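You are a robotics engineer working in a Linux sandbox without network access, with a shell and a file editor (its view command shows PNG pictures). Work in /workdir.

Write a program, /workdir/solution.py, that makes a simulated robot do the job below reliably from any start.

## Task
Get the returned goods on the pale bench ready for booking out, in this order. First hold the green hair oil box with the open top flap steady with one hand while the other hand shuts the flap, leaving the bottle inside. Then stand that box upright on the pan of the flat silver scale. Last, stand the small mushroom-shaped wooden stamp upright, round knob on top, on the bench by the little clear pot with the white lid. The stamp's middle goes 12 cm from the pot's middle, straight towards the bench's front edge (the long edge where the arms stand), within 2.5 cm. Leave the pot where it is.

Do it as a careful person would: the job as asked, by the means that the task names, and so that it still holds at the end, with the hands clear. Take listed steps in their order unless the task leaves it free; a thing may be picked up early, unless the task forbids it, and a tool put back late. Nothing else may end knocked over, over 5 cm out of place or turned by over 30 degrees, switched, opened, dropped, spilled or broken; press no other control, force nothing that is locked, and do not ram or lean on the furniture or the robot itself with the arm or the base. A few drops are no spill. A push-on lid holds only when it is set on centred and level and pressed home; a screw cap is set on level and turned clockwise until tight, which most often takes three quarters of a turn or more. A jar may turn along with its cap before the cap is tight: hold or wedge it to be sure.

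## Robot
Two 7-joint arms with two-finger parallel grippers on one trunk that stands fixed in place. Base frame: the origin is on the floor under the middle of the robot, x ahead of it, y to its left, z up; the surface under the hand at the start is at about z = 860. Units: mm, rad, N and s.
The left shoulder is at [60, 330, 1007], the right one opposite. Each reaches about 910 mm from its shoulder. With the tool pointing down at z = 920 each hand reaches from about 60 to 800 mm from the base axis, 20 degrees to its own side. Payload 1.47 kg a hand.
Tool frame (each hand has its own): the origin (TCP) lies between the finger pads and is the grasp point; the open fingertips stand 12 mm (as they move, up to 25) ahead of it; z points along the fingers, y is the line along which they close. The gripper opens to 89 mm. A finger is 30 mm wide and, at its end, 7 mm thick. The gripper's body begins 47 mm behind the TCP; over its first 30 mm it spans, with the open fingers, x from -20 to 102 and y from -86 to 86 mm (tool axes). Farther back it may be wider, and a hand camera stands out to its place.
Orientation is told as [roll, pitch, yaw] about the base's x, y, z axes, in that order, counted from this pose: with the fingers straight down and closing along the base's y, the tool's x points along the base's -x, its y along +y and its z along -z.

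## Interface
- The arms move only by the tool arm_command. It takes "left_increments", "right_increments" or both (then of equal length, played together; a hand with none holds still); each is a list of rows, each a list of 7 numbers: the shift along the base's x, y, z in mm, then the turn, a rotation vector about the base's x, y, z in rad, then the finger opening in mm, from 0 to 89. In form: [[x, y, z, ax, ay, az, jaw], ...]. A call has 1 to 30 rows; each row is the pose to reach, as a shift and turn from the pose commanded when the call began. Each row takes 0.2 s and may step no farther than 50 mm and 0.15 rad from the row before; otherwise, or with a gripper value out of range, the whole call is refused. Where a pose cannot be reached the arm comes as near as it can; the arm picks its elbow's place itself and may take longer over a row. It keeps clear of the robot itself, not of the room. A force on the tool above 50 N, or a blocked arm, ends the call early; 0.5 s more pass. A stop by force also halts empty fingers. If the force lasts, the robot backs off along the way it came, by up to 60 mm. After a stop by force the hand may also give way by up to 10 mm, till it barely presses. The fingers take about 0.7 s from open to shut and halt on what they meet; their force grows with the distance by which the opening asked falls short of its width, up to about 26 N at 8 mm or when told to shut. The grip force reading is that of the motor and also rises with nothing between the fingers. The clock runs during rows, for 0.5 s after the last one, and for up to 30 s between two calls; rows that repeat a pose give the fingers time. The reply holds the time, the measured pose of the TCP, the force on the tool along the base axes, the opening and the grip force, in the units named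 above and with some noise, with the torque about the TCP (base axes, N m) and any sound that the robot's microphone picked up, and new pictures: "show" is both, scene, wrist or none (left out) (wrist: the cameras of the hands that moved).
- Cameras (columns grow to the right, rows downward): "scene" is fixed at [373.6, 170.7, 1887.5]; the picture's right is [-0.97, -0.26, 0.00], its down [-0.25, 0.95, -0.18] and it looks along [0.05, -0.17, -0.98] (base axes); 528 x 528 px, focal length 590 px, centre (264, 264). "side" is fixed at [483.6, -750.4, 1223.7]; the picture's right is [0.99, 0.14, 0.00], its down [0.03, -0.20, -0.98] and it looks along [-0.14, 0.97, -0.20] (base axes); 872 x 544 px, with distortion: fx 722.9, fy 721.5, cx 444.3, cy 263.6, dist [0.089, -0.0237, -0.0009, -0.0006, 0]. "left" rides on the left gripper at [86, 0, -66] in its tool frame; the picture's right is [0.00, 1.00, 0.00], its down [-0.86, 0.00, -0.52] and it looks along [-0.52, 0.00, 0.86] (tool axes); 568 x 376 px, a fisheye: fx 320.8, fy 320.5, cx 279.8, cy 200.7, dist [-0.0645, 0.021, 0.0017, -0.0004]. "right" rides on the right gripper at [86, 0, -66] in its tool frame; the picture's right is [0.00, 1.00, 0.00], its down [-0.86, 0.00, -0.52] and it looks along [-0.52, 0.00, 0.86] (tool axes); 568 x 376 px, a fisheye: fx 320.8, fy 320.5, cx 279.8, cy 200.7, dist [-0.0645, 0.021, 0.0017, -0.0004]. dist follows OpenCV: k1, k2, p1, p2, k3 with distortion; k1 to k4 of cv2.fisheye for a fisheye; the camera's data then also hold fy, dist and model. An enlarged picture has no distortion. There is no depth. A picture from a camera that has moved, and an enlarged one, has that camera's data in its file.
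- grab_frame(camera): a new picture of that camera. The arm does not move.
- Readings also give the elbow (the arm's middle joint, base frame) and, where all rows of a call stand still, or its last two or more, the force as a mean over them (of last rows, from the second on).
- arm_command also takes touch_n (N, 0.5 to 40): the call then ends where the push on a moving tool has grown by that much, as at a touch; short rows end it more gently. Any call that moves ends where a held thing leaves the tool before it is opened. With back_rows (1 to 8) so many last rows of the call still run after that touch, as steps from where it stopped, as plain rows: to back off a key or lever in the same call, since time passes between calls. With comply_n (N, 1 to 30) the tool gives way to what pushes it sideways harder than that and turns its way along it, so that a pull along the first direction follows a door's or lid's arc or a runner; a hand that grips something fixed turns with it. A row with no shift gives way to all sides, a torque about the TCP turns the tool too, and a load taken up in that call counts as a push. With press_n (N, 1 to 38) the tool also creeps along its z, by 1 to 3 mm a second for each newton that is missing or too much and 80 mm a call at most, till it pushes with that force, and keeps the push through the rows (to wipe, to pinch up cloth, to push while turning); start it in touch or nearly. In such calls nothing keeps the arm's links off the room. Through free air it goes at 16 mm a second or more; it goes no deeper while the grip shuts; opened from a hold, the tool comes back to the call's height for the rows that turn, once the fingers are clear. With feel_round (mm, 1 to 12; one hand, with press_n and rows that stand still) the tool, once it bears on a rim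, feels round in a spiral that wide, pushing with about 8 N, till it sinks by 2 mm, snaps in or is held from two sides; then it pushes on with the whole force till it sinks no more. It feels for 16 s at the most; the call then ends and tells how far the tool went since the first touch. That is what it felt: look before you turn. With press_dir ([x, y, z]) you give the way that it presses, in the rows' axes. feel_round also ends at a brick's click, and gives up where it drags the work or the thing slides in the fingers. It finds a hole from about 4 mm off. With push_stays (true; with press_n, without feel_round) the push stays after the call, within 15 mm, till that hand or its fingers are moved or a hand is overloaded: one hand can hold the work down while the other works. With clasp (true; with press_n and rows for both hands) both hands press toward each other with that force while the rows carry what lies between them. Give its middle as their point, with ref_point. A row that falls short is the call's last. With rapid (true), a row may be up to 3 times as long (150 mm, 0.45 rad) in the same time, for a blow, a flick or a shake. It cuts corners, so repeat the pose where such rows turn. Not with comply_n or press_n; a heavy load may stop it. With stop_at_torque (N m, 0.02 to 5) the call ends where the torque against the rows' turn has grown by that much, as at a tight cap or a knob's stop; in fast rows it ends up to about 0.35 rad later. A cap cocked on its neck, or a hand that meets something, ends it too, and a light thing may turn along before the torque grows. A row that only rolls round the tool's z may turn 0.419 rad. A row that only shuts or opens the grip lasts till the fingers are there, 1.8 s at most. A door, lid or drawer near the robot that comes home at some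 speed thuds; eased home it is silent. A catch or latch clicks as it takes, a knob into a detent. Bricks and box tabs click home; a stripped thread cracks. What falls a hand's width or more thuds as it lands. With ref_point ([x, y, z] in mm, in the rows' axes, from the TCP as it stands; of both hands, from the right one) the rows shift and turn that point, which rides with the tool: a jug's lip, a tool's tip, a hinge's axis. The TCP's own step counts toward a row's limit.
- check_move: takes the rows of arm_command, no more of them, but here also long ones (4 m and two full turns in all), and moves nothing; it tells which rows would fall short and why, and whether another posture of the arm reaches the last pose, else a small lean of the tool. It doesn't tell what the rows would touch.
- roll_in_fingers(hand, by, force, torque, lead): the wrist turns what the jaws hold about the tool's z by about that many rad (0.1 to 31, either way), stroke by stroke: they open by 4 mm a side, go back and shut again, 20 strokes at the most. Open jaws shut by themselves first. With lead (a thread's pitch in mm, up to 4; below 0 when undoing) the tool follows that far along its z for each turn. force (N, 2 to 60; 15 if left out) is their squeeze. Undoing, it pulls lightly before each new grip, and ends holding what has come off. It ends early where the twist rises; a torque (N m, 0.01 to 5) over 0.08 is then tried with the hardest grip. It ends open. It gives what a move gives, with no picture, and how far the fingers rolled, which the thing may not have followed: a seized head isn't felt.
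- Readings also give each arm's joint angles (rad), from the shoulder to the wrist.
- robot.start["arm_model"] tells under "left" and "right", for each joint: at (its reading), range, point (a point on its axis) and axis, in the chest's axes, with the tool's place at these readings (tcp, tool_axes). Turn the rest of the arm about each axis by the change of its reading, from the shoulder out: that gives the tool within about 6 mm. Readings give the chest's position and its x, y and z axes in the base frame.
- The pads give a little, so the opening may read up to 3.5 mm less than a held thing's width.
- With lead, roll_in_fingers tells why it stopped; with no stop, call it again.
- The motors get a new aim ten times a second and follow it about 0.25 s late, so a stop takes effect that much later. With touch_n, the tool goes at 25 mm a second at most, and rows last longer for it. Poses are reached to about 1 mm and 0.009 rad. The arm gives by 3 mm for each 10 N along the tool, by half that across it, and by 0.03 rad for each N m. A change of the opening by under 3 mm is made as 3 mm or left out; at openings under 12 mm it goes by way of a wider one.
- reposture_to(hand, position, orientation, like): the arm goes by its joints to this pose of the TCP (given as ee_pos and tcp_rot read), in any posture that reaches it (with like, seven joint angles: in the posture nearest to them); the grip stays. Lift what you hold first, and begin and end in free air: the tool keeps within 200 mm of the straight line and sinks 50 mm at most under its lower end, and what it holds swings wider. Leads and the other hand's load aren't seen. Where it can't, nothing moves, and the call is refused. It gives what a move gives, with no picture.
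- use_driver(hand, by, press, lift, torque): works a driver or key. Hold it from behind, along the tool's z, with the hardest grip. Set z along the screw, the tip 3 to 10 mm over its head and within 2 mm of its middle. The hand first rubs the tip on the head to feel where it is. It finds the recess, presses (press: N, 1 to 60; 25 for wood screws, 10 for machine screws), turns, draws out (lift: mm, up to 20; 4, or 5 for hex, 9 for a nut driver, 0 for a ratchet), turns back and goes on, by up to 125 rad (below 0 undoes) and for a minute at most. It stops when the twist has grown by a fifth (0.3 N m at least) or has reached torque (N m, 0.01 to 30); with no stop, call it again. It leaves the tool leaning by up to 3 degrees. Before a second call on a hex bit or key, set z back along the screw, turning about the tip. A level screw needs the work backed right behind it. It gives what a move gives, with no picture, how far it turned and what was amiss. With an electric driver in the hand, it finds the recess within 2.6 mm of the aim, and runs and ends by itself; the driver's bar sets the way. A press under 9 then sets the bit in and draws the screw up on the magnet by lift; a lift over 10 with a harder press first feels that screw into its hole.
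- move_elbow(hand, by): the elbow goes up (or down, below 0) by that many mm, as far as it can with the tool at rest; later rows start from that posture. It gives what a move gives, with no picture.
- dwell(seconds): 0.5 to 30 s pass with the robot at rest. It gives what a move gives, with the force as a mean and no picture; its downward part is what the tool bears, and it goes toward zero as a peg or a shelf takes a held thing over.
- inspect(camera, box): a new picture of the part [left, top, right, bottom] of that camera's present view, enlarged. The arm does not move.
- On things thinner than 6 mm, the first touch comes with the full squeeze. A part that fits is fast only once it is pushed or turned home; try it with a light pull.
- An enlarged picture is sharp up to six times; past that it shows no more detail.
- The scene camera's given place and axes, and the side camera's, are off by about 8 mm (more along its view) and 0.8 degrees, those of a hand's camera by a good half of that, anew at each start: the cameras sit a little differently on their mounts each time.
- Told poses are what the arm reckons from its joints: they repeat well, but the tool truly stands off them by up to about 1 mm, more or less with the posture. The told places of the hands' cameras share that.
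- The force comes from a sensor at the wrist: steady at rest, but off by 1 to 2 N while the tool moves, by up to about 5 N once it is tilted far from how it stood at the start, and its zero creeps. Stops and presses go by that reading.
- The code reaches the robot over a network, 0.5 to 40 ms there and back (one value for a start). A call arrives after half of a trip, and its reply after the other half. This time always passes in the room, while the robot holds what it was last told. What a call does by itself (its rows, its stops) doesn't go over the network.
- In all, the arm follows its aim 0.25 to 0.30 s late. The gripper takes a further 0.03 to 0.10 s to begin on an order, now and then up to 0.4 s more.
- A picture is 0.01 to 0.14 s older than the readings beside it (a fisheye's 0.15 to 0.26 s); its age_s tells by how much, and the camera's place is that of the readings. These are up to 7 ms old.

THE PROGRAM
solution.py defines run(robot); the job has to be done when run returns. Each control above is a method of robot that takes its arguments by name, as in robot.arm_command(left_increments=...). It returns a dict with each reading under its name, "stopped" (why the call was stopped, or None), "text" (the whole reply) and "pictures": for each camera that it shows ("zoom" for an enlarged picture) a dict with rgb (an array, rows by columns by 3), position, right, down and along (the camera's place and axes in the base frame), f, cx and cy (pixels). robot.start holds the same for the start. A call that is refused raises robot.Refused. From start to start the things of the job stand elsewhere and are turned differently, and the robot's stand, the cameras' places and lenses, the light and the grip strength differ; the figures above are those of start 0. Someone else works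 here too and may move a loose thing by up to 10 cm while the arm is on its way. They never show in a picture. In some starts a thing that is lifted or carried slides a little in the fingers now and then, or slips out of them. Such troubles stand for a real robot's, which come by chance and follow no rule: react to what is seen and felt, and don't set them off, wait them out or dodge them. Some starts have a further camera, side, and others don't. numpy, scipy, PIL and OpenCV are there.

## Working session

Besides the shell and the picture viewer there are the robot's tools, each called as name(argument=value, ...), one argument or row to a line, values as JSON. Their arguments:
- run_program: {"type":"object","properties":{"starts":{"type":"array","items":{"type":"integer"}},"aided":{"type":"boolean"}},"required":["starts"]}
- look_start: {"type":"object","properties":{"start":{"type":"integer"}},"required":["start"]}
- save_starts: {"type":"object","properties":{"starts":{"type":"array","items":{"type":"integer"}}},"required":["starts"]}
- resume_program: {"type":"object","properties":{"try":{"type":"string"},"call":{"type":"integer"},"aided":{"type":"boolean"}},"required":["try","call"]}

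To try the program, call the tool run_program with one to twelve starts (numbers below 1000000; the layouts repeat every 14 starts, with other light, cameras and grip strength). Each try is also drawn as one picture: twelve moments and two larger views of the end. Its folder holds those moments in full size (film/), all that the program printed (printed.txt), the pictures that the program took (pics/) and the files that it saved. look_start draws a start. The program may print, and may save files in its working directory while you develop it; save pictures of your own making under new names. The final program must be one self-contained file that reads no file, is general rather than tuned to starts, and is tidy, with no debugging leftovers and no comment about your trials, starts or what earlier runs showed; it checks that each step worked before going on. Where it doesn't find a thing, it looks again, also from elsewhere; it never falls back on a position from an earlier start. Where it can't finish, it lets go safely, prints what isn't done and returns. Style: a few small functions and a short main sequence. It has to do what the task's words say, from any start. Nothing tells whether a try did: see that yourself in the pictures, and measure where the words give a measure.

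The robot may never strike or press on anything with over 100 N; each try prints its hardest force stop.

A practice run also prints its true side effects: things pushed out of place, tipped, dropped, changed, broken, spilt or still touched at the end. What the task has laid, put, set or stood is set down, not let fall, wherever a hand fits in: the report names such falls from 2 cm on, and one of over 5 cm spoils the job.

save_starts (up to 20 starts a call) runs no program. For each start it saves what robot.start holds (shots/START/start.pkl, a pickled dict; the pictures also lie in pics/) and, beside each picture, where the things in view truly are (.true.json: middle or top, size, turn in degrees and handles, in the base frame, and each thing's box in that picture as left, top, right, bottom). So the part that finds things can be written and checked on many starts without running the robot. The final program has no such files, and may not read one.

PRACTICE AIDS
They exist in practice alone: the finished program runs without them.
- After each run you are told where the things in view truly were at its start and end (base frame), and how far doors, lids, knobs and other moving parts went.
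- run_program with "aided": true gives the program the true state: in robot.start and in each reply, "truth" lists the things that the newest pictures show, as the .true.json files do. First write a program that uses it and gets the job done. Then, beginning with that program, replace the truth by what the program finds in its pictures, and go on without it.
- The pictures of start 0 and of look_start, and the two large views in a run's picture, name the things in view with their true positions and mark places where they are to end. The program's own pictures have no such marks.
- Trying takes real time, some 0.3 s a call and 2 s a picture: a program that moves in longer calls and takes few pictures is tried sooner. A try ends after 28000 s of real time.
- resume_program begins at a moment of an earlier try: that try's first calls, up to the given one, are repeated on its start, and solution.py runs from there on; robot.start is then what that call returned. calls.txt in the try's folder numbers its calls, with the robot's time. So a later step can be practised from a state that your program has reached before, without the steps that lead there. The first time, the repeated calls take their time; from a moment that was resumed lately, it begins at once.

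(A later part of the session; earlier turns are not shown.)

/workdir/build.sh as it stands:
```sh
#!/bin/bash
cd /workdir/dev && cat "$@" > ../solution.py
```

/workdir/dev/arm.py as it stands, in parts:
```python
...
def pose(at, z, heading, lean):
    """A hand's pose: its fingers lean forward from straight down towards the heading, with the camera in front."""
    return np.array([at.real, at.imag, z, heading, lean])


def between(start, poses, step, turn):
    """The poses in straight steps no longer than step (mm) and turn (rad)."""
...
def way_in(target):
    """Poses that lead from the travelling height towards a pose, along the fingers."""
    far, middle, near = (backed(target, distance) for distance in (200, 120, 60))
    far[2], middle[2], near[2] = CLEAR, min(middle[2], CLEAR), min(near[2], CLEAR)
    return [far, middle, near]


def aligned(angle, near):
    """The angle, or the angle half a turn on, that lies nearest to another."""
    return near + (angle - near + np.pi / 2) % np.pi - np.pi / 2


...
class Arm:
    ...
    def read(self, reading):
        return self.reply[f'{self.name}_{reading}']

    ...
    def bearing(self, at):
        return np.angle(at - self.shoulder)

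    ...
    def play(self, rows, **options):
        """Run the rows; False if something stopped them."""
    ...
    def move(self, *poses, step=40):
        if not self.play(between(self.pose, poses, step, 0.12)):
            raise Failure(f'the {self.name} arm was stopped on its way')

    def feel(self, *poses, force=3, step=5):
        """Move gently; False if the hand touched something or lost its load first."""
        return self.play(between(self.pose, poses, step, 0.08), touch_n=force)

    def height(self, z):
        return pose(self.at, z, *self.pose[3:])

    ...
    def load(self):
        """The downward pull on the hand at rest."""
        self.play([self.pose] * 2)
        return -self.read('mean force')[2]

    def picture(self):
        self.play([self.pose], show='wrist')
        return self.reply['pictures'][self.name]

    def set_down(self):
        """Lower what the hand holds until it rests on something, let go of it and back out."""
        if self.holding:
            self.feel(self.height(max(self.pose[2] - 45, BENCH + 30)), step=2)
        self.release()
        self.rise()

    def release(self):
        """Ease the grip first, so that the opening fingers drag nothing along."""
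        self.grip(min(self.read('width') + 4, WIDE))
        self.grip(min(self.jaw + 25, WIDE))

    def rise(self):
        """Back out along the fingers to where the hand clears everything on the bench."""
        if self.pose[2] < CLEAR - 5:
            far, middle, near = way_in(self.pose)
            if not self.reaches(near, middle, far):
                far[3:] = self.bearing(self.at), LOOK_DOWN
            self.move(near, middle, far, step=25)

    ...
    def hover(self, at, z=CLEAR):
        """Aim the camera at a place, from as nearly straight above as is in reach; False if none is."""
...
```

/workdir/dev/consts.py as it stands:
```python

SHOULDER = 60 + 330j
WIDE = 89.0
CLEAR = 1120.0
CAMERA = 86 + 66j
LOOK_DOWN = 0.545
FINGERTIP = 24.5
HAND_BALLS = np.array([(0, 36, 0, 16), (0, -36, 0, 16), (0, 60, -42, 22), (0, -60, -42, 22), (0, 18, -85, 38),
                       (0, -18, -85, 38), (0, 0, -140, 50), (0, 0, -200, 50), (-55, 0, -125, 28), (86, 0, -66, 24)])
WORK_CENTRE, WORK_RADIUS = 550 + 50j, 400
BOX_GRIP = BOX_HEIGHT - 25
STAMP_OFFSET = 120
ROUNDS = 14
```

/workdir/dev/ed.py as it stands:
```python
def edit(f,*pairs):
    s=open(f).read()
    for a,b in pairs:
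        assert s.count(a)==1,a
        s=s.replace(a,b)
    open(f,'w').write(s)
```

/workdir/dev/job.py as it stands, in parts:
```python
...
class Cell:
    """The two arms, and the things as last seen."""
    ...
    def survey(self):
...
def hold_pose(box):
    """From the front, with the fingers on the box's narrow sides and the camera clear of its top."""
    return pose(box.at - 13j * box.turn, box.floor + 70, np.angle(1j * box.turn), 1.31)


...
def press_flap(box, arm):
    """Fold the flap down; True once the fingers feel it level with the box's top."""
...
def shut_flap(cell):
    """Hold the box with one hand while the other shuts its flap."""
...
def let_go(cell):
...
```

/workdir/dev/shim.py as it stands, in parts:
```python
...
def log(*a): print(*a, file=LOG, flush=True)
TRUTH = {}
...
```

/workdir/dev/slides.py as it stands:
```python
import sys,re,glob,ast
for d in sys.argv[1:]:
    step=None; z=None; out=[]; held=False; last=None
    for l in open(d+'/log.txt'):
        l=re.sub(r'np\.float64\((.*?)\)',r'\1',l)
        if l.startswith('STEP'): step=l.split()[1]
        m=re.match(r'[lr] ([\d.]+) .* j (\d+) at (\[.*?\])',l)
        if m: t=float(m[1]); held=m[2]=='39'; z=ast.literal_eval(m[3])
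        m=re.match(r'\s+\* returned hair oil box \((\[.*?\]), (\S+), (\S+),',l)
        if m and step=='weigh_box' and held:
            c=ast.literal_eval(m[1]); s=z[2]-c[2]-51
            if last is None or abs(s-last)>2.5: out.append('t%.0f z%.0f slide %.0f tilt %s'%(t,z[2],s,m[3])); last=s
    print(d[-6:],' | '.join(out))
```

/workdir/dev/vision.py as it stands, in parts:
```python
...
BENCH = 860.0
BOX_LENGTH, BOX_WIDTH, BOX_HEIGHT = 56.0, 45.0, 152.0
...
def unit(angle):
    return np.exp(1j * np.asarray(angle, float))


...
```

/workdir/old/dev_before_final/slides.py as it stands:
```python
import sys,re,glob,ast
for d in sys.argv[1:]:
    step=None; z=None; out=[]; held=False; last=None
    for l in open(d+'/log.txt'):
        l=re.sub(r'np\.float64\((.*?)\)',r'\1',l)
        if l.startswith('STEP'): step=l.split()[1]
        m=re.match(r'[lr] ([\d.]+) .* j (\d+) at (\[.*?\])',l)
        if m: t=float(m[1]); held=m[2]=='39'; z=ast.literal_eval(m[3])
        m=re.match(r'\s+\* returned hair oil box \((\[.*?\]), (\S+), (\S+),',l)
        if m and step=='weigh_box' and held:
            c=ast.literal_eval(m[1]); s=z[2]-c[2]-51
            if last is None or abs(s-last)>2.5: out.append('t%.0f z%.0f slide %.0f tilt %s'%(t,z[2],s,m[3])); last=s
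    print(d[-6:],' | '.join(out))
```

```bash
cd /workdir && python3 dev/slides.py runs/017_start143 runs/018_start210 runs/018_start212 runs/025_start224 runs/025_start230 runs/026_start230 runs/027_start230 runs/028_start230; for r in 017_start143 018_start210 018_start212 026_start230; do echo == $r; awk '/STEP weigh_box/{c=1} /STEP place_stamp/{c=0} c' runs/$r/log.txt | grep -B3 -A6 -E 'w 4[34]\.[0-9] [0-9]\.[0-9] |j 49' | cut -c1-170 | head -40; done
```

```text
art143 t107 z987 slide 0 tilt 0 | t109 z1003 slide 12 tilt 0 | t122 z1021 slide 17 tilt 0 | t176 z987 slide -0 tilt 0 | t203 z1008 slide 3 tilt 0
art210 t104 z987 slide -0 tilt 0 | t105 z1003 slide 5 tilt 1 | t136 z1020 slide 10 tilt 1
art212 t112 z987 slide 0 tilt 0 | t114 z1004 slide 17 tilt 1 | t120 z987 slide -0 tilt 1
art224 t167 z987 slide 0 tilt 1 | t182 z1021 slide 5 tilt 1 | t204 z1021 slide 10 tilt 0
art230 t171 z987 slide -0 tilt 1 | t181 z1003 slide 16 tilt 0 | t186 z986 slide -1 tilt 0 | t198 z1020 slide 2 tilt 0 | t207 z1020 slide 8 tilt 1
art230 t166 z987 slide 0 tilt 1 | t202 z1020 slide 6 tilt 0 | t205 z1021 slide 10 tilt 0
art230 t168 z987 slide 0 tilt 1 | t192 z1021 slide 4 tilt 0
art230 t164 z987 slide 0 tilt 1 | t166 z1003 slide 14 tilt 1 | t174 z1002 slide -1 tilt 0 | t181 z1004 slide 17 tilt 0 | t221 z987 slide 0 tilt 0
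== 017_start143
== 018_start210
== 018_start212
l 112.3 [464.0, 96.0, 987.0, -0.05, 0.0] j 39 at [464.2, 96.3, 987.3] F [-0.21, 0.57, 0.98] w 44.5 13.4   
      * returned hair oil box ([461.0, 97.0, 936.0], -4.0, 0, None)
      * hair oil box flap ([461.0, 94.0, 1012.0], None, None, -0.0)
l 113.8 [464.0, 96.0, 1003.0, -0.05, 0.0] j 39 at [464.6, 96.1, 1003.8] F [-0.3, 0.6, 1.4] w 44.8 8.5   
      * returned hair oil box ([465.0, 97.0, 936.0], -3.0, 1, None)
      * hair oil box flap ([465.0, 94.0, 1012.0], None, None, -0.0)
l 114.5 [464.0, 96.0, 1003.0, -0.05, 0.0] j 39 at [464.5, 96.1, 1003.9] F [0.58, 0.49, 1.86] w 44.8 13.3 {'touch_n': 3}  
l 115.5 [464.0, 96.0, 1003.0, -0.05, 0.0] j 39 at [464.5, 96.2, 1003.9] F [0.9, 0.52, 2.62] w 44.5 13.9   
l 117.3 [464.0, 96.0, 1003.0, -0.05, 0.0] j 49 at [464.0, 96.1, 1003.9] F [-0.02, 0.15, 0.0] w 48.6 0.0   
      * returned hair oil box ([464.0, 97.0, 936.0], -3.0, 0, None)
      * hair oil box flap ([464.0, 96.0, 1012.0], None, None, 0.0)
l 119.1 [464.0, 96.0, 987.0, -0.05, 0.0] j 49 at [464.3, 95.9, 986.3] F [-0.3, -0.1, 0.5] w 48.6 0.0 {'touch_n': 3}  
l 120.1 [464.0, 96.0, 987.0, -0.05, 0.0] j 39 at [464.5, 96.0, 986.8] F [-0.22, 0.16, 0.92] w 44.2 12.8   
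      * returned hair oil box ([464.0, 97.0, 936.0], -3.0, 1, None)
      * hair oil box flap ([464.0, 94.0, 1012.0], None, None, -0.0)
l 121.5 [464.0, 96.0, 1003.0, -0.05, 0.0] j 39 at [463.7, 96.1, 1002.7] F [-0.2, 0.1, -1.6] w 44.2 12.5   
      * returned hair oil box ([464.0, 97.0, 952.0], -3.0, 1, None)
      * hair oil box flap ([463.0, 94.0, 1028.0], None, None, -0.0)
== 026_start230
```

```bash
cd /workdir && ls runs/028_start230/pics | sed -n 1,200p | tr '\n' ' ' | cut -c1-3000; echo; grep -n "" runs/028_start230/calls.txt | sed -n '85,110p' | cut -c1-150
```

```text
000_left.json 000_left.png 000_right.json 000_right.png 000_scene.json 000_scene.png 000_side.json 000_side.png 005_scene.json 005_scene.png 006_scene.json 006_scene.png 009_right.json 009_right.png 011_scene.json 011_scene.png 014_right.json 014_right.png 018_right.json 018_right.png 020_scene.json 020_scene.png 023_left.json 023_left.png 026_scene.json 026_scene.png 030_left.json 030_left.png 043_scene.json 043_scene.png 044_scene.json 044_scene.png 047_right.json 047_right.png 049_scene.json 049_scene.png 052_right.json 052_right.png 056_right.json 056_right.png 058_scene.json 058_scene.png 061_left.json 061_left.png 064_scene.json 064_scene.png 068_left.json 068_left.png 076_left.json 076_left.png 078_left.json 078_left.png 081_left.json 081_left.png 100_right.json 100_right.png 103_right.json 103_right.png 108_left.json 108_left.png 111_left.json 111_left.png 114_left.json 114_left.png 116_left.json 116_left.png 118_left.json 118_left.png 144_right.json 144_right.png 148_right.json 148_right.png 152_left.json 152_left.png 156_left.json 156_left.png 158_left.json 158_left.png 160_left.json 160_left.png 162_left.json 162_left.png 210_right.json 210_right.png 213_right.json 213_right.png 217_left.json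 217_left.png 221_left.json 221_left.png 267_right.json 267_right.png 269_right.json 269_right.png 271_right.json 271_right.png 284_right.json 284_right.png 287_right.json 287_right.png 291_left.json 291_left.png 294_left.json 294_left.png 301_right.json 301_right.png 303_right.json 303_right.png 305_right.json 305_right.png 317_right.json 317_right.png 320_right.json 320_right.png 326_left.json 326_left.png 330_left.json 330_left.png 338_right.json 338_right.png 340_right.json 340_right.png 343_right.json 343_right.png 357_right.json 357_right.png 360_right.json 360_right.png 364_left.json 364_left.png 367_left.json 367_left.png 372_right.json 372_right.png 374_right.json 374_right.png 376_right.json 376_right.png 389_right.json 389_right.png 392_right.json 392_right.png 397_left.json 397_left.png 401_left.json 401_left.png 

85:85 137.0 s arm_command
86:86 137.8 s arm_command
87:87 140.9 s arm_command
88:88 140.9 s check_move
89:89 143.4 s arm_command
90:90 145.0 s arm_command
91:91 146.1 s check_move
92:92 147.9 s arm_command
93:93 148.6 s arm_command
94:94 151.8 s arm_command
95:95 152.6 s arm_command
96:96 153.6 s arm_command
97:97 154.4 s arm_command
98:98 155.9 s arm_command
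99:99 156.6 s arm_command
100:100 157.9 s arm_command
101:101 162.6 s arm_command
102:102 164.3 s arm_command
103:103 165.7 s arm_command
104:104 167.0 s arm_command
105:105 168.0 s arm_command
106:106 169.2 s arm_command
107:107 171.0 s arm_command
108:108 172.2 s arm_command
109:109 173.5 s arm_command
110:110 174.5 s arm_command
```

```bash
cd /workdir && python3 - <<'E'
from PIL import Image
p='runs/028_start230/pics/'
names=['111_left','114_left','118_left','156_left','158_left','162_left']
W=Image.new('RGB',(568*3,376*2))
for i,n in enumerate(names):
    W.paste(Image.open(p+n+'.png'),(568*(i%3),376*(i//3)))
W.save('v/flap12.png')
E
```

```text
(no output)
```

View /workdir/v/flap12.png

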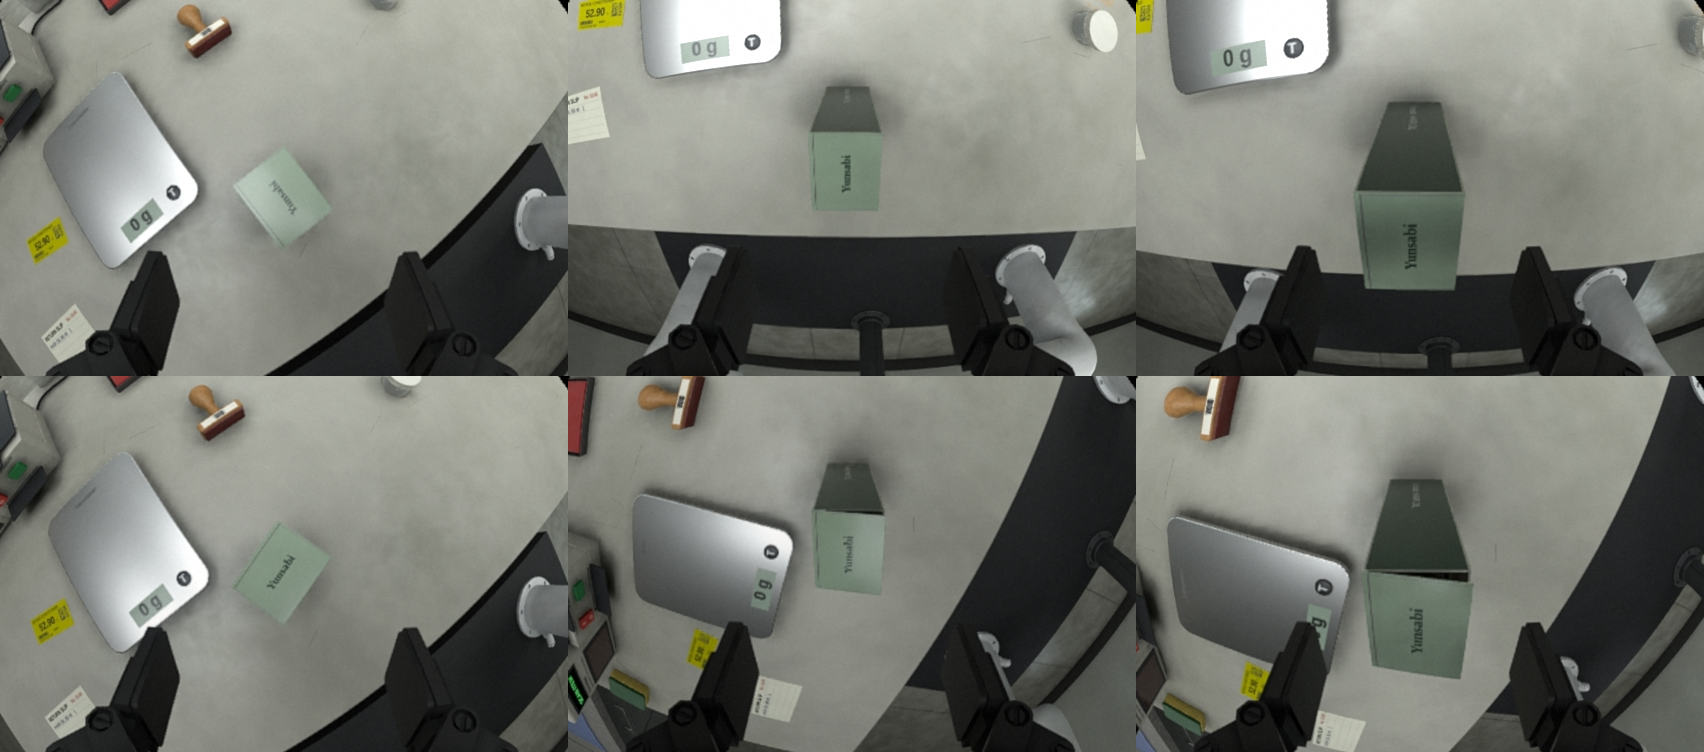

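```bash
cd /workdir && cat > dev/exp4.py <<'E'


# dev experiment: which grip lets the flap stay shut when the box slides
def tb(): return TRUTH['returned hair oil box']
def flap(): return TRUTH['hair oil box flap']['now']
def run(robot):
    cell = Cell(robot); cell.survey(); shut_flap(cell); let_go(cell)
    arm = cell.left
    for k in range(16):
        narrow = k % 2
        arm.hover(cell.box.at); arm.picture()
        at = complex(*tb()['centre'][:2]); turn = unit(np.radians(tb()['yaw']))
        if flap() > 3:
            cell.box = cell.box._replace(at=at, turn=turn, state='shut'); shut_flap(cell); let_go(cell); arm.hover(at); arm.picture()
        size = BOX_LENGTH if narrow else BOX_WIDTH
        heading = aligned(np.angle(turn) + narrow * np.pi / 2, arm.bearing(at))
        off = [0, 0, 3, 3, -3, -3][k % 6] * 1j * unit(heading)
        grip = pose(at + off, BENCH + BOX_GRIP, heading, 0)
        arm.jaw = min(size + 35, WIDE)
        arm.move(*way_in(grip)); arm.feel(grip); arm.grip(size - 6)
        w0 = arm.read('width'); arm.move(arm.height(grip[2] + 16), step=5)
        slides = []
        for d in (20, 0, 20, 0):
            arm.feel(grip + pose(complex(d), 16, 0, 0)); arm.load()
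            slides.append(round(arm.read('ee_pos')[2] - tb()['centre'][2] - 51))
        w1, g = arm.read('width'), arm.read('grasp_force')
        arm.set_down()
        log('RES', 'narrow' if narrow else 'broad', slides, 'flap', flap(), w0, w1, g, 'tilt', tb()['tilt'])
E
./build.sh vision.py consts.py arm.py job.py shim.py exp4.py
```

```text
(no output)
```

run_program(
  starts=[230,224,143,212],
  aided=true,
)

```text
start 230: the program crashed; ended at 101 s after 58 calls; force stops 0; side effects: returned oil is still touched; returned oil flap is still touched; picture: runs/029_start230/film.png
truly, at the start (base frame, mm): returned hair oil box middle [410.0, 50.0, 936.0], turned 0.0 degrees; hair oil box flap middle [410.0, 76.0, 1037.0], turned to 100.0 degrees (shut 0.0, open 160.0); check scale pan top [598.0, 200.0, 878.0], turned -90.0 degrees; rubber stamp middle [614.0, -3.0, 899.0], turned -90.0 degrees; bench front strip top [370.0, -100.0, 860.0], turned -90.0 degrees; hair oil flask middle [410.0, 50.0, 933.0], turned 0.0 degrees; check scale tare button middle [494.0, 145.0, 879.0], slid to -0.0 (shut 0.0, open 2.0); check scale middle [580.0, 200.0, 869.0], turned -90.0 degrees
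truly, at the end (base frame, mm): returned hair oil box middle [430.0, 50.0, 936.0], turned 0.0 degrees; hair oil box flap middle [430.0, 48.0, 1012.0], turned to 0.0 degrees (shut 0.0, open 160.0); check scale pan top [598.0, 200.0, 878.0], turned -90.0 degrees; rubber stamp middle [614.0, -3.0, 899.0], turned -90.0 degrees; bench front strip top [370.0, -100.0, 860.0], turned -90.0 degrees; hair oil flask middle [429.0, 50.0, 933.0], turned 2.0 degrees; check scale tare button middle [494.0, 145.0, 879.0], slid to -0.0 (shut 0.0, open 2.0); check scale middle [580.0, 200.0, 869.0], turned -90.0 degrees; sample pot lid middle [550.0, -240.0, 897.0], turned -90.0 degrees; sample pot middle [550.0, -240.0, 880.0], turned -90.0 degrees; old yellow offer ticket middle [580.0, 370.0, 860.0], turned -102.0 degrees; green print key middle [765.0, 258.0, 933.0], slid to -0.0 (shut 0.0, open 4.0); return slip card middle [440.0, 450.0, 860.0], turned -90.0 degrees; ticket station power switch middle [764.0, 313.0, 932.0], turned to 8.0 degrees (shut -8.0, open 8.0); ink pad middle [870.0, 30.0, 868.0], turned -90.0 degrees
truly, parts that move: hair oil box flap turns from 0 (shut) to 160 (open) degrees: 100 at the start, -0 to 100 on the way, 0 at the end; check scale tare button slides from 0 (shut) to 2 (open) mm: -0 at the start, -0 to -0 on the way, -0 at the end; copper brown shampoo bottle pump slides from 0 (shut) to 8 (open) mm: -0 at the start, -0 to -0 on the way, -0 at the end; slate blue tester bottle pump slides from 0 (shut) to 8 (open) mm: -0 at the start, -0 to -0 on the way, -0 at the end; green print key slides from 0 (shut) to 4 (open) mm: -0 at the start, -0 to -0 on the way, -0 at the end; ticket station power switch turns from -8 (shut) to 8 (open) degrees: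 8 at the start, 8 to 8 on the way, 8 at the end; ticket roll lid turns from 0 (shut) to 105 (open) degrees: -0 at the start, -0 to -0 on the way, -0 at the end
shut_ Traceback (most recent call last):
  File "<frozen runpy>", line 203, in _run_module_as_main
  File "<frozen runpy>", line 88, in _run_code
  File "solution.py", line 830, in run
    arm.feel(grip + pose(complex(d), 16, 0, 0)); arm.load()
                                                 ~~~~~~~~^^
  File "solution.py", line 391, in load
    return -self.read('mean force')[2]
            ~~~~~~~~~^^^^^^^^^^^^^^
  File "solution.py", line 332, in read
    return self.reply[f'{self.name}_{reading}']
           ~~~~~~~~~~^^^^^^^^^^^^^^^^^^^^^^^^^^
KeyError: 'left_mean force'

start 224: the program crashed; ended at 336 s after 215 calls; force stops 0; side effects: returned oil is still touched; returned oil flap is still touched; picture: runs/029_start224/film.png
truly, at the start (base frame, mm): returned hair oil box middle [410.0, 100.0, 936.0], turned 0.0 degrees; hair oil box flap middle [410.0, 126.0, 1037.0], turned to 100.0 degrees (shut 0.0, open 160.0); check scale pan top [598.0, 250.0, 878.0], turned -90.0 degrees; rubber stamp middle [664.0, 35.0, 899.0], turned -90.0 degrees; bench front strip top [370.0, -50.0, 860.0], turned -90.0 degrees; hair oil flask middle [410.0, 100.0, 933.0], turned 0.0 degrees; sample pot lid middle [550.0, -190.0, 897.0], turned -90.0 degrees; sample pot middle [550.0, -190.0, 880.0], turned -90.0 degrees; check scale tare button middle [494.0, 195.0, 879.0], slid to -0.0 (shut 0.0, open 2.0)
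truly, at the end (base frame, mm): returned hair oil box middle [414.0, 103.0, 936.0], turned -1.0 degrees; hair oil box flap middle [414.0, 101.0, 1012.0], turned to 0.0 degrees (shut 0.0, open 160.0); check scale pan top [598.0, 250.0, 878.0], turned -90.0 degrees; rubber stamp middle [664.0, 35.0, 899.0], turned -90.0 degrees; bench front strip top [370.0, -50.0, 860.0], turned -90.0 degrees; hair oil flask middle [414.0, 104.0, 933.0], turned 0.0 degrees; check scale tare button middle [494.0, 195.0, 879.0], slid to -0.0 (shut 0.0, open 2.0); check scale middle [580.0, 250.0, 869.0], turned -90.0 degrees; sample pot lid middle [550.0, -190.0, 897.0], turned -90.0 degrees; sample pot middle [550.0, -190.0, 880.0], turned -90.0 degrees; old yellow offer ticket middle [580.0, 420.0, 860.0], turned -102.0 degrees; green print key middle [765.0, 308.0, 933.0], slid to -0.0 (shut 0.0, open 4.0); return slip card middle [440.0, 500.0, 860.0], turned -90.0 degrees; ticket station power switch middle [764.0, 363.0, 932.0], turned to 8.0 degrees (shut -8.0, open 8.0)
truly, parts that move: hair oil box flap turns from 0 (shut) to 160 (open) degrees: 100 at the start, -0 to 100 on the way, 0 at the end; check scale tare button slides from 0 (shut) to 2 (open) mm: -0 at the start, -0 to -0 on the way, -0 at the end; slate blue tester bottle pump slides from 0 (shut) to 8 (open) mm: -0 at the start, -0 to -0 on the way, -0 at the end; copper brown shampoo bottle pump slides from 0 (shut) to 8 (open) mm: -0 at the start, -0 to -0 on the way, -0 at the end; green print key slides from 0 (shut) to 4 (open) mm: -0 at the start, -0 to -0 on the way, -0 at the end; ticket station power switch turns from -8 (shut) to 8 (open) degrees: 8 at the start, 8 to 8 on the way, 8 at the end; ticket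 roll lid turns from 0 (shut) to 105 (open) degrees: -0 at the start, -0 to -0 on the way, -0 at the end
shut_ Traceback (most recent call last):
  File "<frozen runpy>", line 203, in _run_module_as_main
  File "<frozen runpy>", line 88, in _run_code
  File "solution.py", line 830, in run
    arm.feel(grip + pose(complex(d), 16, 0, 0)); arm.load()
                                                 ~~~~~~~~^^
  File "solution.py", line 391, in load
    return -self.read('mean force')[2]
            ~~~~~~~~~^^^^^^^^^^^^^^
  File "solution.py", line 332, in read
    return self.reply[f'{self.name}_{reading}']
           ~~~~~~~~~~^^^^^^^^^^^^^^^^^^^^^^^^^^
KeyError: 'left_mean force'

start 143: the program ran to its end; ended at 539 s after 366 calls; force stops 0; side effects: none; picture: runs/029_start143/film.png
truly, at the start (base frame, mm): returned hair oil box middle [410.0, 100.0, 936.0], turned 0.0 degrees; hair oil box flap middle [410.0, 126.0, 1037.0], turned to 100.0 degrees (shut 0.0, open 160.0); check scale pan top [598.0, 250.0, 878.0], turned -90.0 degrees; rubber stamp middle [614.0, 77.0, 899.0], turned -90.0 degrees; bench front strip top [370.0, -50.0, 860.0], turned -90.0 degrees; sample pot lid middle [550.0, -190.0, 897.0], turned -90.0 degrees; hair oil flask middle [410.0, 100.0, 933.0], turned 0.0 degrees; sample pot middle [550.0, -190.0, 880.0], turned -90.0 degrees
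truly, at the end (base frame, mm): returned hair oil box middle [409.0, 109.0, 936.0], turned -2.0 degrees; hair oil box flap middle [409.0, 107.0, 1012.0], turned to -0.0 degrees (shut 0.0, open 160.0); check scale pan top [598.0, 250.0, 878.0], turned -90.0 degrees; rubber stamp middle [614.0, 77.0, 899.0], turned -90.0 degrees; bench front strip top [370.0, -50.0, 860.0], turned -90.0 degrees; hair oil flask middle [408.0, 108.0, 933.0], turned -1.0 degrees; check scale tare button middle [494.0, 195.0, 879.0], slid to -0.0 (shut 0.0, open 2.0); check scale middle [580.0, 250.0, 869.0], turned -90.0 degrees; sample pot lid middle [550.0, -190.0, 897.0], turned -90.0 degrees; sample pot middle [550.0, -190.0, 880.0], turned -90.0 degrees; old yellow offer ticket middle [580.0, 420.0, 860.0], turned -102.0 degrees; green print key middle [765.0, 308.0, 933.0], slid to -0.0 (shut 0.0, open 4.0)
truly, parts that move: hair oil box flap turns from 0 (shut) to 160 (open) degrees: 100 at the start, -0 to 100 on the way, -0 at the end; check scale tare button slides from 0 (shut) to 2 (open) mm: -0 at the start, -0 to -0 on the way, -0 at the end; copper brown shampoo bottle pump slides from 0 (shut) to 8 (open) mm: -0 at the start, -0 to -0 on the way, -0 at the end; slate blue tester bottle pump slides from 0 (shut) to 8 (open) mm: -0 at the start, -0 to -0 on the way, -0 at the end; green print key slides from 0 (shut) to 4 (open) mm: -0 at the start, -0 to -0 on the way, -0 at the end; ticket station power switch turns from -8 (shut) to 8 (open) degrees: 8 at the start, 8 to 8 on the way, 8 at the end; ticket roll lid turns from 0 (shut) to 105 (open) degrees: -0 at the start, -0 to -0 on the way, -0 at the end
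shut_

start 212: the program crashed; ended at 278 s after 178 calls; force stops 0; side effects: returned oil is still touched; returned oil flap is still touched; picture: runs/029_start212/film.png
truly, at the start (base frame, mm): returned hair oil box middle [460.0, 100.0, 936.0], turned 0.0 degrees; hair oil box flap middle [460.0, 126.0, 1037.0], turned to 100.0 degrees (shut 0.0, open 160.0); check scale pan top [648.0, 250.0, 878.0], turned -90.0 degrees; rubber stamp middle [733.0, 8.0, 899.0], turned -90.0 degrees; bench front strip top [420.0, -50.0, 860.0], turned -90.0 degrees; hair oil flask middle [460.0, 100.0, 933.0], turned 0.0 degrees; sample pot lid middle [600.0, -190.0, 897.0], turned -90.0 degrees; check scale tare button middle [544.0, 195.0, 879.0], slid to -0.0 (shut 0.0, open 2.0); sample pot middle [600.0, -190.0, 880.0], turned -90.0 degrees; check scale middle [630.0, 250.0, 869.0], turned -90.0 degrees
truly, at the end (base frame, mm): returned hair oil box middle [472.0, 100.0, 936.0], turned 0.0 degrees; hair oil box flap middle [472.0, 97.0, 1012.0], turned to -0.0 degrees (shut 0.0, open 160.0); check scale pan top [648.0, 250.0, 878.0], turned -90.0 degrees; rubber stamp middle [733.0, 8.0, 899.0], turned -90.0 degrees; bench front strip top [420.0, -50.0, 860.0], turned -90.0 degrees; hair oil flask middle [473.0, 98.0, 934.0], turned -1.0 degrees; check scale tare button middle [544.0, 195.0, 879.0], slid to -0.0 (shut 0.0, open 2.0); check scale middle [630.0, 250.0, 869.0], turned -90.0 degrees; sample pot lid middle [600.0, -190.0, 897.0], turned -90.0 degrees; sample pot middle [600.0, -190.0, 880.0], turned -90.0 degrees; old yellow offer ticket middle [630.0, 420.0, 860.0], turned -102.0 degrees; green print key middle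 [815.0, 308.0, 933.0], slid to -0.0 (shut 0.0, open 4.0); return slip card middle [490.0, 500.0, 860.0], turned -90.0 degrees; ticket station power switch middle [814.0, 363.0, 932.0], turned to 8.0 degrees (shut -8.0, open 8.0); ink pad middle [920.0, 80.0, 868.0], turned -90.0 degrees
truly, parts that move: hair oil box flap turns from 0 (shut) to 160 (open) degrees: 100 at the start, -0 to 100 on the way, -0 at the end; check scale tare button slides from 0 (shut) to 2 (open) mm: -0 at the start, -0 to -0 on the way, -0 at the end; copper brown shampoo bottle pump slides from 0 (shut) to 8 (open) mm: -0 at the start, -0 to -0 on the way, -0 at the end; slate blue tester bottle pump slides from 0 (shut) to 8 (open) mm: -0 at the start, -0 to -0 on the way, -0 at the end; green print key slides from 0 (shut) to 4 (open) mm: -0 at the start, -0 to -0 on the way, -0 at the end; ticket station power switch turns from -8 (shut) to 8 (open) degrees: 8 at the start, 8 to 8 on the way, 8 at the end; ticket roll lid turns from 0 (shut) to 105 (open) degrees: -0 at the start, -0 to -0 on the way, -0 at the end
shut_ Traceback (most recent call last):
  File "<frozen runpy>", line 203, in _run_module_as_main
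  File "<frozen runpy>", line 88, in _run_code
  File "solution.py", line 830, in run
    arm.feel(grip + pose(complex(d), 16, 0, 0)); arm.load()
                                                 ~~~~~~~~^^
  File "solution.py", line 391, in load
    return -self.read('mean force')[2]
            ~~~~~~~~~^^^^^^^^^^^^^^
  File "solution.py", line 332, in read
    return self.reply[f'{self.name}_{reading}']
           ~~~~~~~~~~^^^^^^^^^^^^^^^^^^^^^^^^^^
KeyError: 'left_mean force'
```

```bash
cd /workdir && grep RES runs/029_*/log.txt | cut -c10-
```

```text
start143/log.txt:RES broad [0, 0, 0, 1] flap -0.0 44.1 44.1 15.6 tilt 0
start143/log.txt:RES narrow [0, 0, 0, 0] flap -0.0 55.0 55.0 15.4 tilt 0
start143/log.txt:RES broad [0, 0, 0, 0] flap -0.0 44.1 44.1 15.9 tilt 0
start143/log.txt:RES narrow [0, 0, 0, 0] flap -0.0 55.0 55.0 16.0 tilt 0
start143/log.txt:RES broad [-1, -1, 0, -1] flap -0.0 44.1 44.1 15.6 tilt 0
start143/log.txt:RES narrow [8, 8, 8, 8] flap -0.0 55.0 55.0 15.7 tilt 0
start143/log.txt:RES broad [0, 0, 0, -1] flap -0.0 44.1 44.1 15.8 tilt 0
start143/log.txt:RES narrow [0, 0, 0, 0] flap -0.0 55.0 55.0 15.8 tilt 0
start143/log.txt:RES broad [0, 0, 0, 0] flap -0.0 44.1 44.1 16.0 tilt 0
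start143/log.txt:RES narrow [0, 0, 0, 0] flap -0.0 55.0 55.0 15.5 tilt 0
start143/log.txt:RES broad [0, 0, 0, 0] flap -0.0 44.1 44.1 15.5 tilt 0
start143/log.txt:RES narrow [1, 0, 1, 0] flap -0.0 55.0 55.0 15.6 tilt 0
start143/log.txt:RES broad [1, 1, 0, 0] flap -0.0 44.1 44.1 15.5 tilt 0
start143/log.txt:RES narrow [0, 0, 0, 0] flap -0.0 55.0 55.0 15.6 tilt 0
start143/log.txt:RES broad [0, 0, 0, 0] flap -0.0 44.1 44.1 15.7 tilt 0
start143/log.txt:RES narrow [0, 0, 0, 0] flap -0.0 55.0 55.0 15.8 tilt 0
start212/log.txt:RES broad [1, 0, 1, 0] flap -0.0 44.2 44.2 11.7 tilt 0
start212/log.txt:RES narrow [0, 0, 0, 0] flap -0.0 54.7 54.7 11.3 tilt 0
start212/log.txt:RES broad [0, 0, -1, 5] flap -0.0 44.2 44.2 13.0 tilt 0
start212/log.txt:RES narrow [0, 0, 0, 1] flap -0.0 54.7 54.7 12.1 tilt 0
start212/log.txt:RES broad [-2, -1, 2, 2] flap -0.0 44.2 44.2 12.7 tilt 0
start212/log.txt:RES narrow [0, 0, 0, 0] flap -0.0 54.7 54.7 12.4 tilt 0
start224/log.txt:RES broad [0, 0, 0, 0] flap -0.0 43.9 43.9 15.7 tilt 0
start224/log.txt:RES narrow [0, 0, 0, 0] flap -0.0 54.9 54.9 16.1 tilt 0
start224/log.txt:RES broad [0, 0, 0, 0] flap -0.0 43.9 43.9 16.0 tilt 0
start224/log.txt:RES narrow [0, 0, 0, 0] flap -0.0 54.9 54.9 15.5 tilt 0
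start224/log.txt:RES broad [0, -1, 0, 0] flap -0.0 43.9 43.9 15.5 tilt 0
start224/log.txt:RES narrow [1, 0, 0, 1] flap -0.0 54.9 54.9 15.5 tilt 0
start224/log.txt:RES broad [0, 0, 0, 0] flap -0.0 43.9 43.9 15.6 tilt 0
start224/log.txt:RES narrow [1, 1, 1, 1] flap -0.0 54.9 54.9 15.8 tilt 0
```

```bash
cd /workdir && for s in 230 224 212; do echo == $s; tail -12 runs/029_start$s/log.txt | cut -c1-260; done; grep -c . runs/029_start230/calls.txt; tail -3 runs/029_start230/calls.txt
```

```text
== 230
l 88.6 [381.31, 72.59, 1120.0, -0.68, 0.55] j 89 at [381.7, 72.7, 1119.7] F [0.17, -0.21, -0.05] w 88.8 0.0 {'show': 'wrist'}  
l 91.4 [411.0, 50.0, 1047.0, 0.0, 0.0] j 80 at [411.0, 49.8, 1047.3] F [-0.3, -0.4, -0.1] w 79.9 0.1   
l 94.5 [411.0, 50.0, 987.0, 0.0, 0.0] j 80 at [411.2, 50.0, 986.7] F [0.0, -0.1, 0.1] w 79.9 0.1 {'touch_n': 3}  
l 96.2 [411.0, 50.0, 987.0, 0.0, 0.0] j 39 at [411.2, 49.8, 987.0] F [-0.01, -0.31, 0.28] w 43.7 14.9   
      * hair oil box flap ([411.0, 49.0, 1012.0], None, None, -0.0)
l 97.6 [411.0, 50.0, 1003.0, 0.0, 0.0] j 39 at [411.0, 50.1, 1002.6] F [-0.1, 0.0, -2.0] w 43.7 14.9   
      * returned hair oil box ([411.0, 51.0, 952.0], 0.0, 0, None)
      * hair oil box flap ([411.0, 49.0, 1028.0], None, None, -0.0)
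l 99.7 [431.0, 50.0, 1003.0, 0.0, 0.0] j 39 at [431.1, 50.0, 1003.9] F [-0.6, -0.1, 0.0] w 44.4 23.8 {'touch_n': 3} STOP stopped in row 5 (left hand): the force on the tool changed by as much as was asked; the c 
      * returned hair oil box ([430.0, 50.0, 936.0], 0.0, 0, None)
      * hair oil box flap ([430.0, 48.0, 1012.0], None, None, 0.0)
l 100.7 [431.1, 50.0, 1003.9, 0.0, 0.0] j 39 at [431.1, 50.0, 1003.9] F [-0.6, 0.3, 2.4] w 44.4 24.4   
== 224
l 327.3 [413.05, 103.0, 1047.0, -0.02, 0.0] j 80 at [412.7, 103.2, 1046.9] F [-0.1, -0.5, 0.0] w 80.1 0.1   
l 330.4 [413.05, 103.0, 987.0, -0.02, 0.0] j 80 at [412.9, 103.2, 987.4] F [-0.4, -0.3, 0.6] w 80.1 0.0 {'touch_n': 3}  
l 331.6 [413.05, 103.0, 987.0, -0.02, 0.0] j 39 at [412.7, 103.2, 987.3] F [-0.19, -0.53, 0.35] w 43.9 16.1   
      * returned hair oil box ([413.0, 103.0, 936.0], -1.0, 1, None)
      * hair oil box flap ([413.0, 102.0, 1013.0], None, None, -0.0)
l 333.7 [413.05, 103.0, 1003.0, -0.02, 0.0] j 39 at [413.2, 103.1, 1003.8] F [-0.4, -0.7, 0.1] w 44.5 16.1   
      * returned hair oil box ([413.0, 103.0, 936.0], -1.0, 0, None)
      * hair oil box flap ([413.0, 101.0, 1012.0], None, None, -0.0)
l 334.7 [433.05, 103.0, 1003.0, -0.02, 0.0] j 39 at [414.3, 103.2, 1003.9] F [-0.1, 0.0, -0.8] w 44.5 15.9 {'touch_n': 3} STOP stopped in row 2 (left hand): the force on the tool changed by as much as was asked; the c 
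      * returned hair oil box ([414.0, 103.0, 936.0], -1.0, 0, None)
      * hair oil box flap ([414.0, 101.0, 1012.0], None, None, 0.0)
l 335.7 [414.3, 103.2, 1003.9, -0.02, 0.0] j 39 at [414.3, 103.1, 1003.9] F [0.1, -0.1, -0.3] w 44.5 15.8   
== 212
l 269.9 [461.0, 99.0, 1047.0, 0.0, 0.0] j 80 at [460.7, 98.6, 1047.5] F [0.0, -0.2, 1.0] w 80.0 0.1   
l 273.1 [461.0, 99.0, 987.0, 0.0, 0.0] j 80 at [461.0, 99.2, 986.5] F [-0.5, 0.0, 0.6] w 80.0 0.1 {'touch_n': 3}  
l 274.3 [461.0, 99.0, 987.0, 0.0, 0.0] j 39 at [461.0, 99.1, 986.9] F [-0.52, -0.22, 0.64] w 44.2 13.2   
l 275.7 [461.0, 99.0, 1003.0, 0.0, 0.0] j 39 at [461.8, 99.1, 1003.0] F [-0.1, -0.3, -1.5] w 44.2 12.9   
      * returned hair oil box ([462.0, 99.0, 952.0], 0.0, 0, None)
      * hair oil box flap ([462.0, 97.0, 1028.0], None, None, -0.0)
l 277.4 [481.0, 99.0, 1003.0, 0.0, 0.0] j 39 at [476.0, 99.5, 1004.5] F [0.2, -0.1, 0.1] w 44.5 14.0 {'touch_n': 3} STOP stopped in row 5 (left hand): the force on the tool changed by as much as was asked; the c 
      * returned hair oil box ([473.0, 100.0, 936.0], 0.0, 0, None)
      * hair oil box flap ([473.0, 97.0, 1012.0], None, None, -0.0)
l 278.4 [476.0, 99.5, 1004.5, -0.0, 0.01] j 39 at [476.0, 99.4, 1004.5] F [-0.4, 0.3, 2.9] w 44.5 13.9   
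      * returned hair oil box ([472.0, 100.0, 936.0], 0.0, 0, None)
      * hair oil box flap ([472.0, 97.0, 1012.0], None, None, -0.0)
58
56 97.6 s arm_command
57 99.7 s arm_command
58 100.7 s arm_command
```

```bash
cd /workdir/dev && python3 - <<'E'
from ed import edit
edit('arm.py', ("return -self.read('mean force')[2]", "return -self.read('force')[2]"))
E
cd .. && cat > dev/exp4.py <<'E'


# dev experiment: which grip lets the flap stay shut when the box slides
def tb(): return TRUTH['returned hair oil box']
def flap(): return TRUTH['hair oil box flap']['now']
def run(robot):
    cell = Cell(robot); cell.survey(); shut_flap(cell); let_go(cell)
    arm, holder = cell.left, cell.right
    box = cell.box
    holder.move(*way_in(hold_pose(box))); holder.feel(hold_pose(box)); holder.grip(0)
    arm.hover(box.at); arm.picture()
    for k in range(12):
        narrow = k >= 6
        at = complex(*tb()['centre'][:2]); turn = unit(np.radians(tb()['yaw']))
        if flap() > 3:
            press_flap(box._replace(at=at), arm); arm.rise()
        size = BOX_LENGTH if narrow else BOX_WIDTH
        heading = np.angle(turn) + narrow * np.pi / 2
        off = [0, 2, -2][k % 3] * 1j * unit(heading)
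        grip = pose(at + off, BENCH + BOX_GRIP, heading, 0)
        arm.jaw = min(size + 35, WIDE)
        arm.move(*way_in(grip)); arm.feel(grip); arm.grip(size - (6 if k % 6 < 3 else 3))
        w0 = arm.read('width'); arm.play(between(arm.pose, [arm.height(grip[2] + 20)], 3, .1))
        log('RES', 'narrow' if narrow else 'broad', off, round(arm.read('ee_pos')[2] - tb()['centre'][2] - 51), 'flap', flap(), w0, arm.read('width'), arm.read('grasp_force'), arm.read('force'), 'box', tb()['centre'], 'tilt', tb()['tilt'])
        arm.release(); arm.rise()
    holder.release(); let_go(cell)
E
./build.sh vision.py consts.py arm.py job.py shim.py exp4.py
```

```text
(no output)
```

run_program(
  starts=[230],
  aided=true,
)

```text
start 230: the program ran to its end; ended at 265 s after 157 calls; force stops 1, the hardest at 51 N; side effects: none; picture: runs/030_start230/film.png
truly, at the start (base frame, mm): returned hair oil box middle [410.0, 50.0, 936.0], turned 0.0 degrees; hair oil box flap middle [410.0, 76.0, 1037.0], turned to 100.0 degrees (shut 0.0, open 160.0); check scale pan top [598.0, 200.0, 878.0], turned -90.0 degrees; rubber stamp middle [614.0, -3.0, 899.0], turned -90.0 degrees; bench front strip top [370.0, -100.0, 860.0], turned -90.0 degrees; hair oil flask middle [410.0, 50.0, 933.0], turned 0.0 degrees; check scale tare button middle [494.0, 145.0, 879.0], slid to -0.0 (shut 0.0, open 2.0); check scale middle [580.0, 200.0, 869.0], turned -90.0 degrees
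truly, at the end (base frame, mm): returned hair oil box middle [413.0, 50.0, 936.0], turned 0.0 degrees; hair oil box flap middle [413.0, 48.0, 1012.0], turned to -0.0 degrees (shut 0.0, open 160.0); check scale pan top [598.0, 200.0, 878.0], turned -90.0 degrees; rubber stamp middle [614.0, -3.0, 899.0], turned -90.0 degrees; bench front strip top [370.0, -100.0, 860.0], turned -90.0 degrees; sample pot lid middle [550.0, -240.0, 897.0], turned -90.0 degrees; hair oil flask middle [413.0, 50.0, 933.0], turned 0.0 degrees; check scale tare button middle [494.0, 145.0, 879.0], slid to -0.0 (shut 0.0, open 2.0); sample pot middle [550.0, -240.0, 880.0], turned -90.0 degrees; return slip card middle [440.0, 450.0, 860.0], turned -90.0 degrees; check scale middle [580.0, 200.0, 869.0], turned -90.0 degrees; old yellow offer ticket middle [580.0, 370.0, 860.0], turned -102.0 degrees
truly, parts that move: hair oil box flap turns from 0 (shut) to 160 (open) degrees: 100 at the start, -0 to 100 on the way, -0 at the end; check scale tare button slides from 0 (shut) to 2 (open) mm: -0 at the start, -0 to -0 on the way, -0 at the end; copper brown shampoo bottle pump slides from 0 (shut) to 8 (open) mm: -0 at the start, -0 to -0 on the way, -0 at the end; slate blue tester bottle pump slides from 0 (shut) to 8 (open) mm: -0 at the start, -0 to -0 on the way, -0 at the end; green print key slides from 0 (shut) to 4 (open) mm: -0 at the start, -0 to -0 on the way, -0 at the end; ticket station power switch turns from -8 (shut) to 8 (open) degrees: 8 at the start, 8 to 8 on the way, 8 at the end; ticket roll lid turns from 0 (shut) to 105 (open) degrees: -0 at the start, -0 to -0 on the way, -0 at the end
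shut_
```

```bash
cd /workdir && grep RES runs/030_*/log.txt | sed 's/np.complex128//'
```

```text
RES broad 0j 28 flap -0.0 45.1 45.1 26.2 [-3.0, 0.7, 11.8] box [412.0, 51.0, 936.0] tilt 0
RES broad (0.03490481287456702+1.9996953903127825j) 26 flap -0.0 45.1 45.1 26.2 [-1.1, -2.1, 7.7] box [411.0, 52.0, 936.0] tilt 0
RES broad (-0.03490481287456702-1.9996953903127825j) 50 flap -0.0 39.2 36.6 0.4 [-1.3, 0.9, 5.0] box [413.0, 50.0, 936.0] tilt 0
RES broad 0j 26 flap -0.0 45.1 45.1 10.6 [-2.4, 0.8, 7.0] box [414.0, 50.0, 936.0] tilt 0
RES broad (0.03490481287456702+1.9996953903127825j) 26 flap -0.0 45.1 45.1 10.4 [-1.9, -1.6, 9.1] box [413.0, 51.0, 936.0] tilt 0
RES broad (-0.03490481287456702-1.9996953903127825j) 27 flap -0.0 42.5 44.8 11.7 [0.0, 2.5, 10.7] box [413.0, 49.0, 936.0] tilt 0
RES narrow 0j 1 flap -0.0 55.9 55.9 26.0 [5.1, -0.4, -19.2] box [412.0, 53.0, 944.0] tilt 1
RES narrow (-2+1.2246467991473532e-16j) 1 flap -0.0 55.9 55.9 25.6 [5.7, -0.6, -18.6] box [412.0, 53.0, 944.0] tilt 1
RES narrow (2-1.2246467991473532e-16j) 0 flap -0.0 55.9 55.9 26.2 [2.1, 1.8, -22.1] box [414.0, 52.0, 946.0] tilt 1
RES narrow 0j 19 flap 0.0 55.9 55.9 9.5 [-0.6, -0.4, -0.3] box [414.0, 50.0, 936.0] tilt 0
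RES narrow (-2+1.2246467991473532e-16j) 2 flap -0.0 55.9 55.9 10.6 [5.4, 0.0, -16.7] box [412.0, 53.0, 944.0] tilt 1
RES narrow (2-1.2246467991473532e-16j) 4 flap -0.0 55.9 55.9 11.6 [-1.1, 0.9, -17.6] box [415.0, 51.0, 945.0] tilt 1
```

```bash
cd /workdir && cat > dev/exp4.py <<'E'


# dev experiment: which grip lets the flap stay shut when the box slides
def tb(): return TRUTH['returned hair oil box']
def flap(): return TRUTH['hair oil box flap']['now']
def run(robot):
    cell = Cell(robot); cell.survey(); shut_flap(cell); let_go(cell)
    arm = cell.left
    arm.hover(cell.box.at); arm.picture()
    for k in range(20):
        narrow = k % 2
        at = complex(*tb()['centre'][:2]); turn = unit(np.radians(tb()['yaw']))
        if flap() > 3:
            arm.jaw = 0; arm.move(pose(at, 1075, np.angle(turn), 0)); arm.feel(arm.height(1030), force=6, step=2); arm.rise()
        size = BOX_LENGTH if narrow else BOX_WIDTH
        heading = aligned(np.angle(turn) + narrow * np.pi / 2, arm.bearing(at))
        grip = pose(at, BENCH + BOX_GRIP, heading, 0)
        arm.jaw = min(size + 35, WIDE)
        arm.move(*way_in(grip)[1:]); arm.feel(grip); arm.grip(size - 6)
        w0 = arm.read('width'); arm.move(arm.height(grip[2] + 18), step=5)
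        o = size + [-1, -0.6, -0.2, 0.2, 0.6][k // 2 % 5]
        arm.grip(o); arm.load()
        s = round(arm.read('ee_pos')[2] - tb()['centre'][2] - 51); w1 = arm.read('width'); f1 = flap()
        arm.grip(size - 6); w2 = arm.read('width')
        arm.set_down()
        log('RES', 'narrow' if narrow else 'broad', o, 'slide', s, 'flap', f1, flap(), w0, w1, w2, 'tilt', tb()['tilt'])
E
./build.sh vision.py consts.py arm.py job.py shim.py exp4.py
```

```text
(no output)
```

run_program(
  starts=[230],
  aided=true,
)

```text
start 230: the program ran to its end; ended at 454 s after 289 calls; force stops 0; side effects: none; picture: runs/031_start230/film.png
truly, at the start (base frame, mm): returned hair oil box middle [410.0, 50.0, 936.0], turned 0.0 degrees; hair oil box flap middle [410.0, 76.0, 1037.0], turned to 100.0 degrees (shut 0.0, open 160.0); check scale pan top [598.0, 200.0, 878.0], turned -90.0 degrees; rubber stamp middle [614.0, -3.0, 899.0], turned -90.0 degrees; bench front strip top [370.0, -100.0, 860.0], turned -90.0 degrees; hair oil flask middle [410.0, 50.0, 933.0], turned 0.0 degrees; check scale tare button middle [494.0, 145.0, 879.0], slid to -0.0 (shut 0.0, open 2.0); check scale middle [580.0, 200.0, 869.0], turned -90.0 degrees
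truly, at the end (base frame, mm): returned hair oil box middle [407.0, 56.0, 936.0], turned 2.0 degrees; hair oil box flap middle [407.0, 54.0, 1012.0], turned to -0.0 degrees (shut 0.0, open 160.0); check scale pan top [598.0, 200.0, 878.0], turned -90.0 degrees; rubber stamp middle [614.0, -3.0, 899.0], turned -90.0 degrees; bench front strip top [370.0, -100.0, 860.0], turned -90.0 degrees; hair oil flask middle [408.0, 56.0, 933.0], turned 8.0 degrees; check scale tare button middle [494.0, 145.0, 879.0], slid to -0.0 (shut 0.0, open 2.0); check scale middle [580.0, 200.0, 869.0], turned -90.0 degrees; sample pot lid middle [550.0, -240.0, 897.0], turned -90.0 degrees; sample pot middle [550.0, -240.0, 880.0], turned -90.0 degrees; old yellow offer ticket middle [580.0, 370.0, 860.0], turned -102.0 degrees
truly, parts that move: hair oil box flap turns from 0 (shut) to 160 (open) degrees: 100 at the start, -0 to 100 on the way, -0 at the end; check scale tare button slides from 0 (shut) to 2 (open) mm: -0 at the start, -0 to -0 on the way, -0 at the end; copper brown shampoo bottle pump slides from 0 (shut) to 8 (open) mm: -0 at the start, -0 to -0 on the way, -0 at the end; slate blue tester bottle pump slides from 0 (shut) to 8 (open) mm: -0 at the start, -0 to -0 on the way, -0 at the end; green print key slides from 0 (shut) to 4 (open) mm: -0 at the start, -0 to -0 on the way, -0 at the end; ticket station power switch turns from -8 (shut) to 8 (open) degrees: 8 at the start, 8 to 8 on the way, 8 at the end; ticket roll lid turns from 0 (shut) to 105 (open) degrees: -0 at the start, -0 to -0 on the way, -0 at the end
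shut_
```

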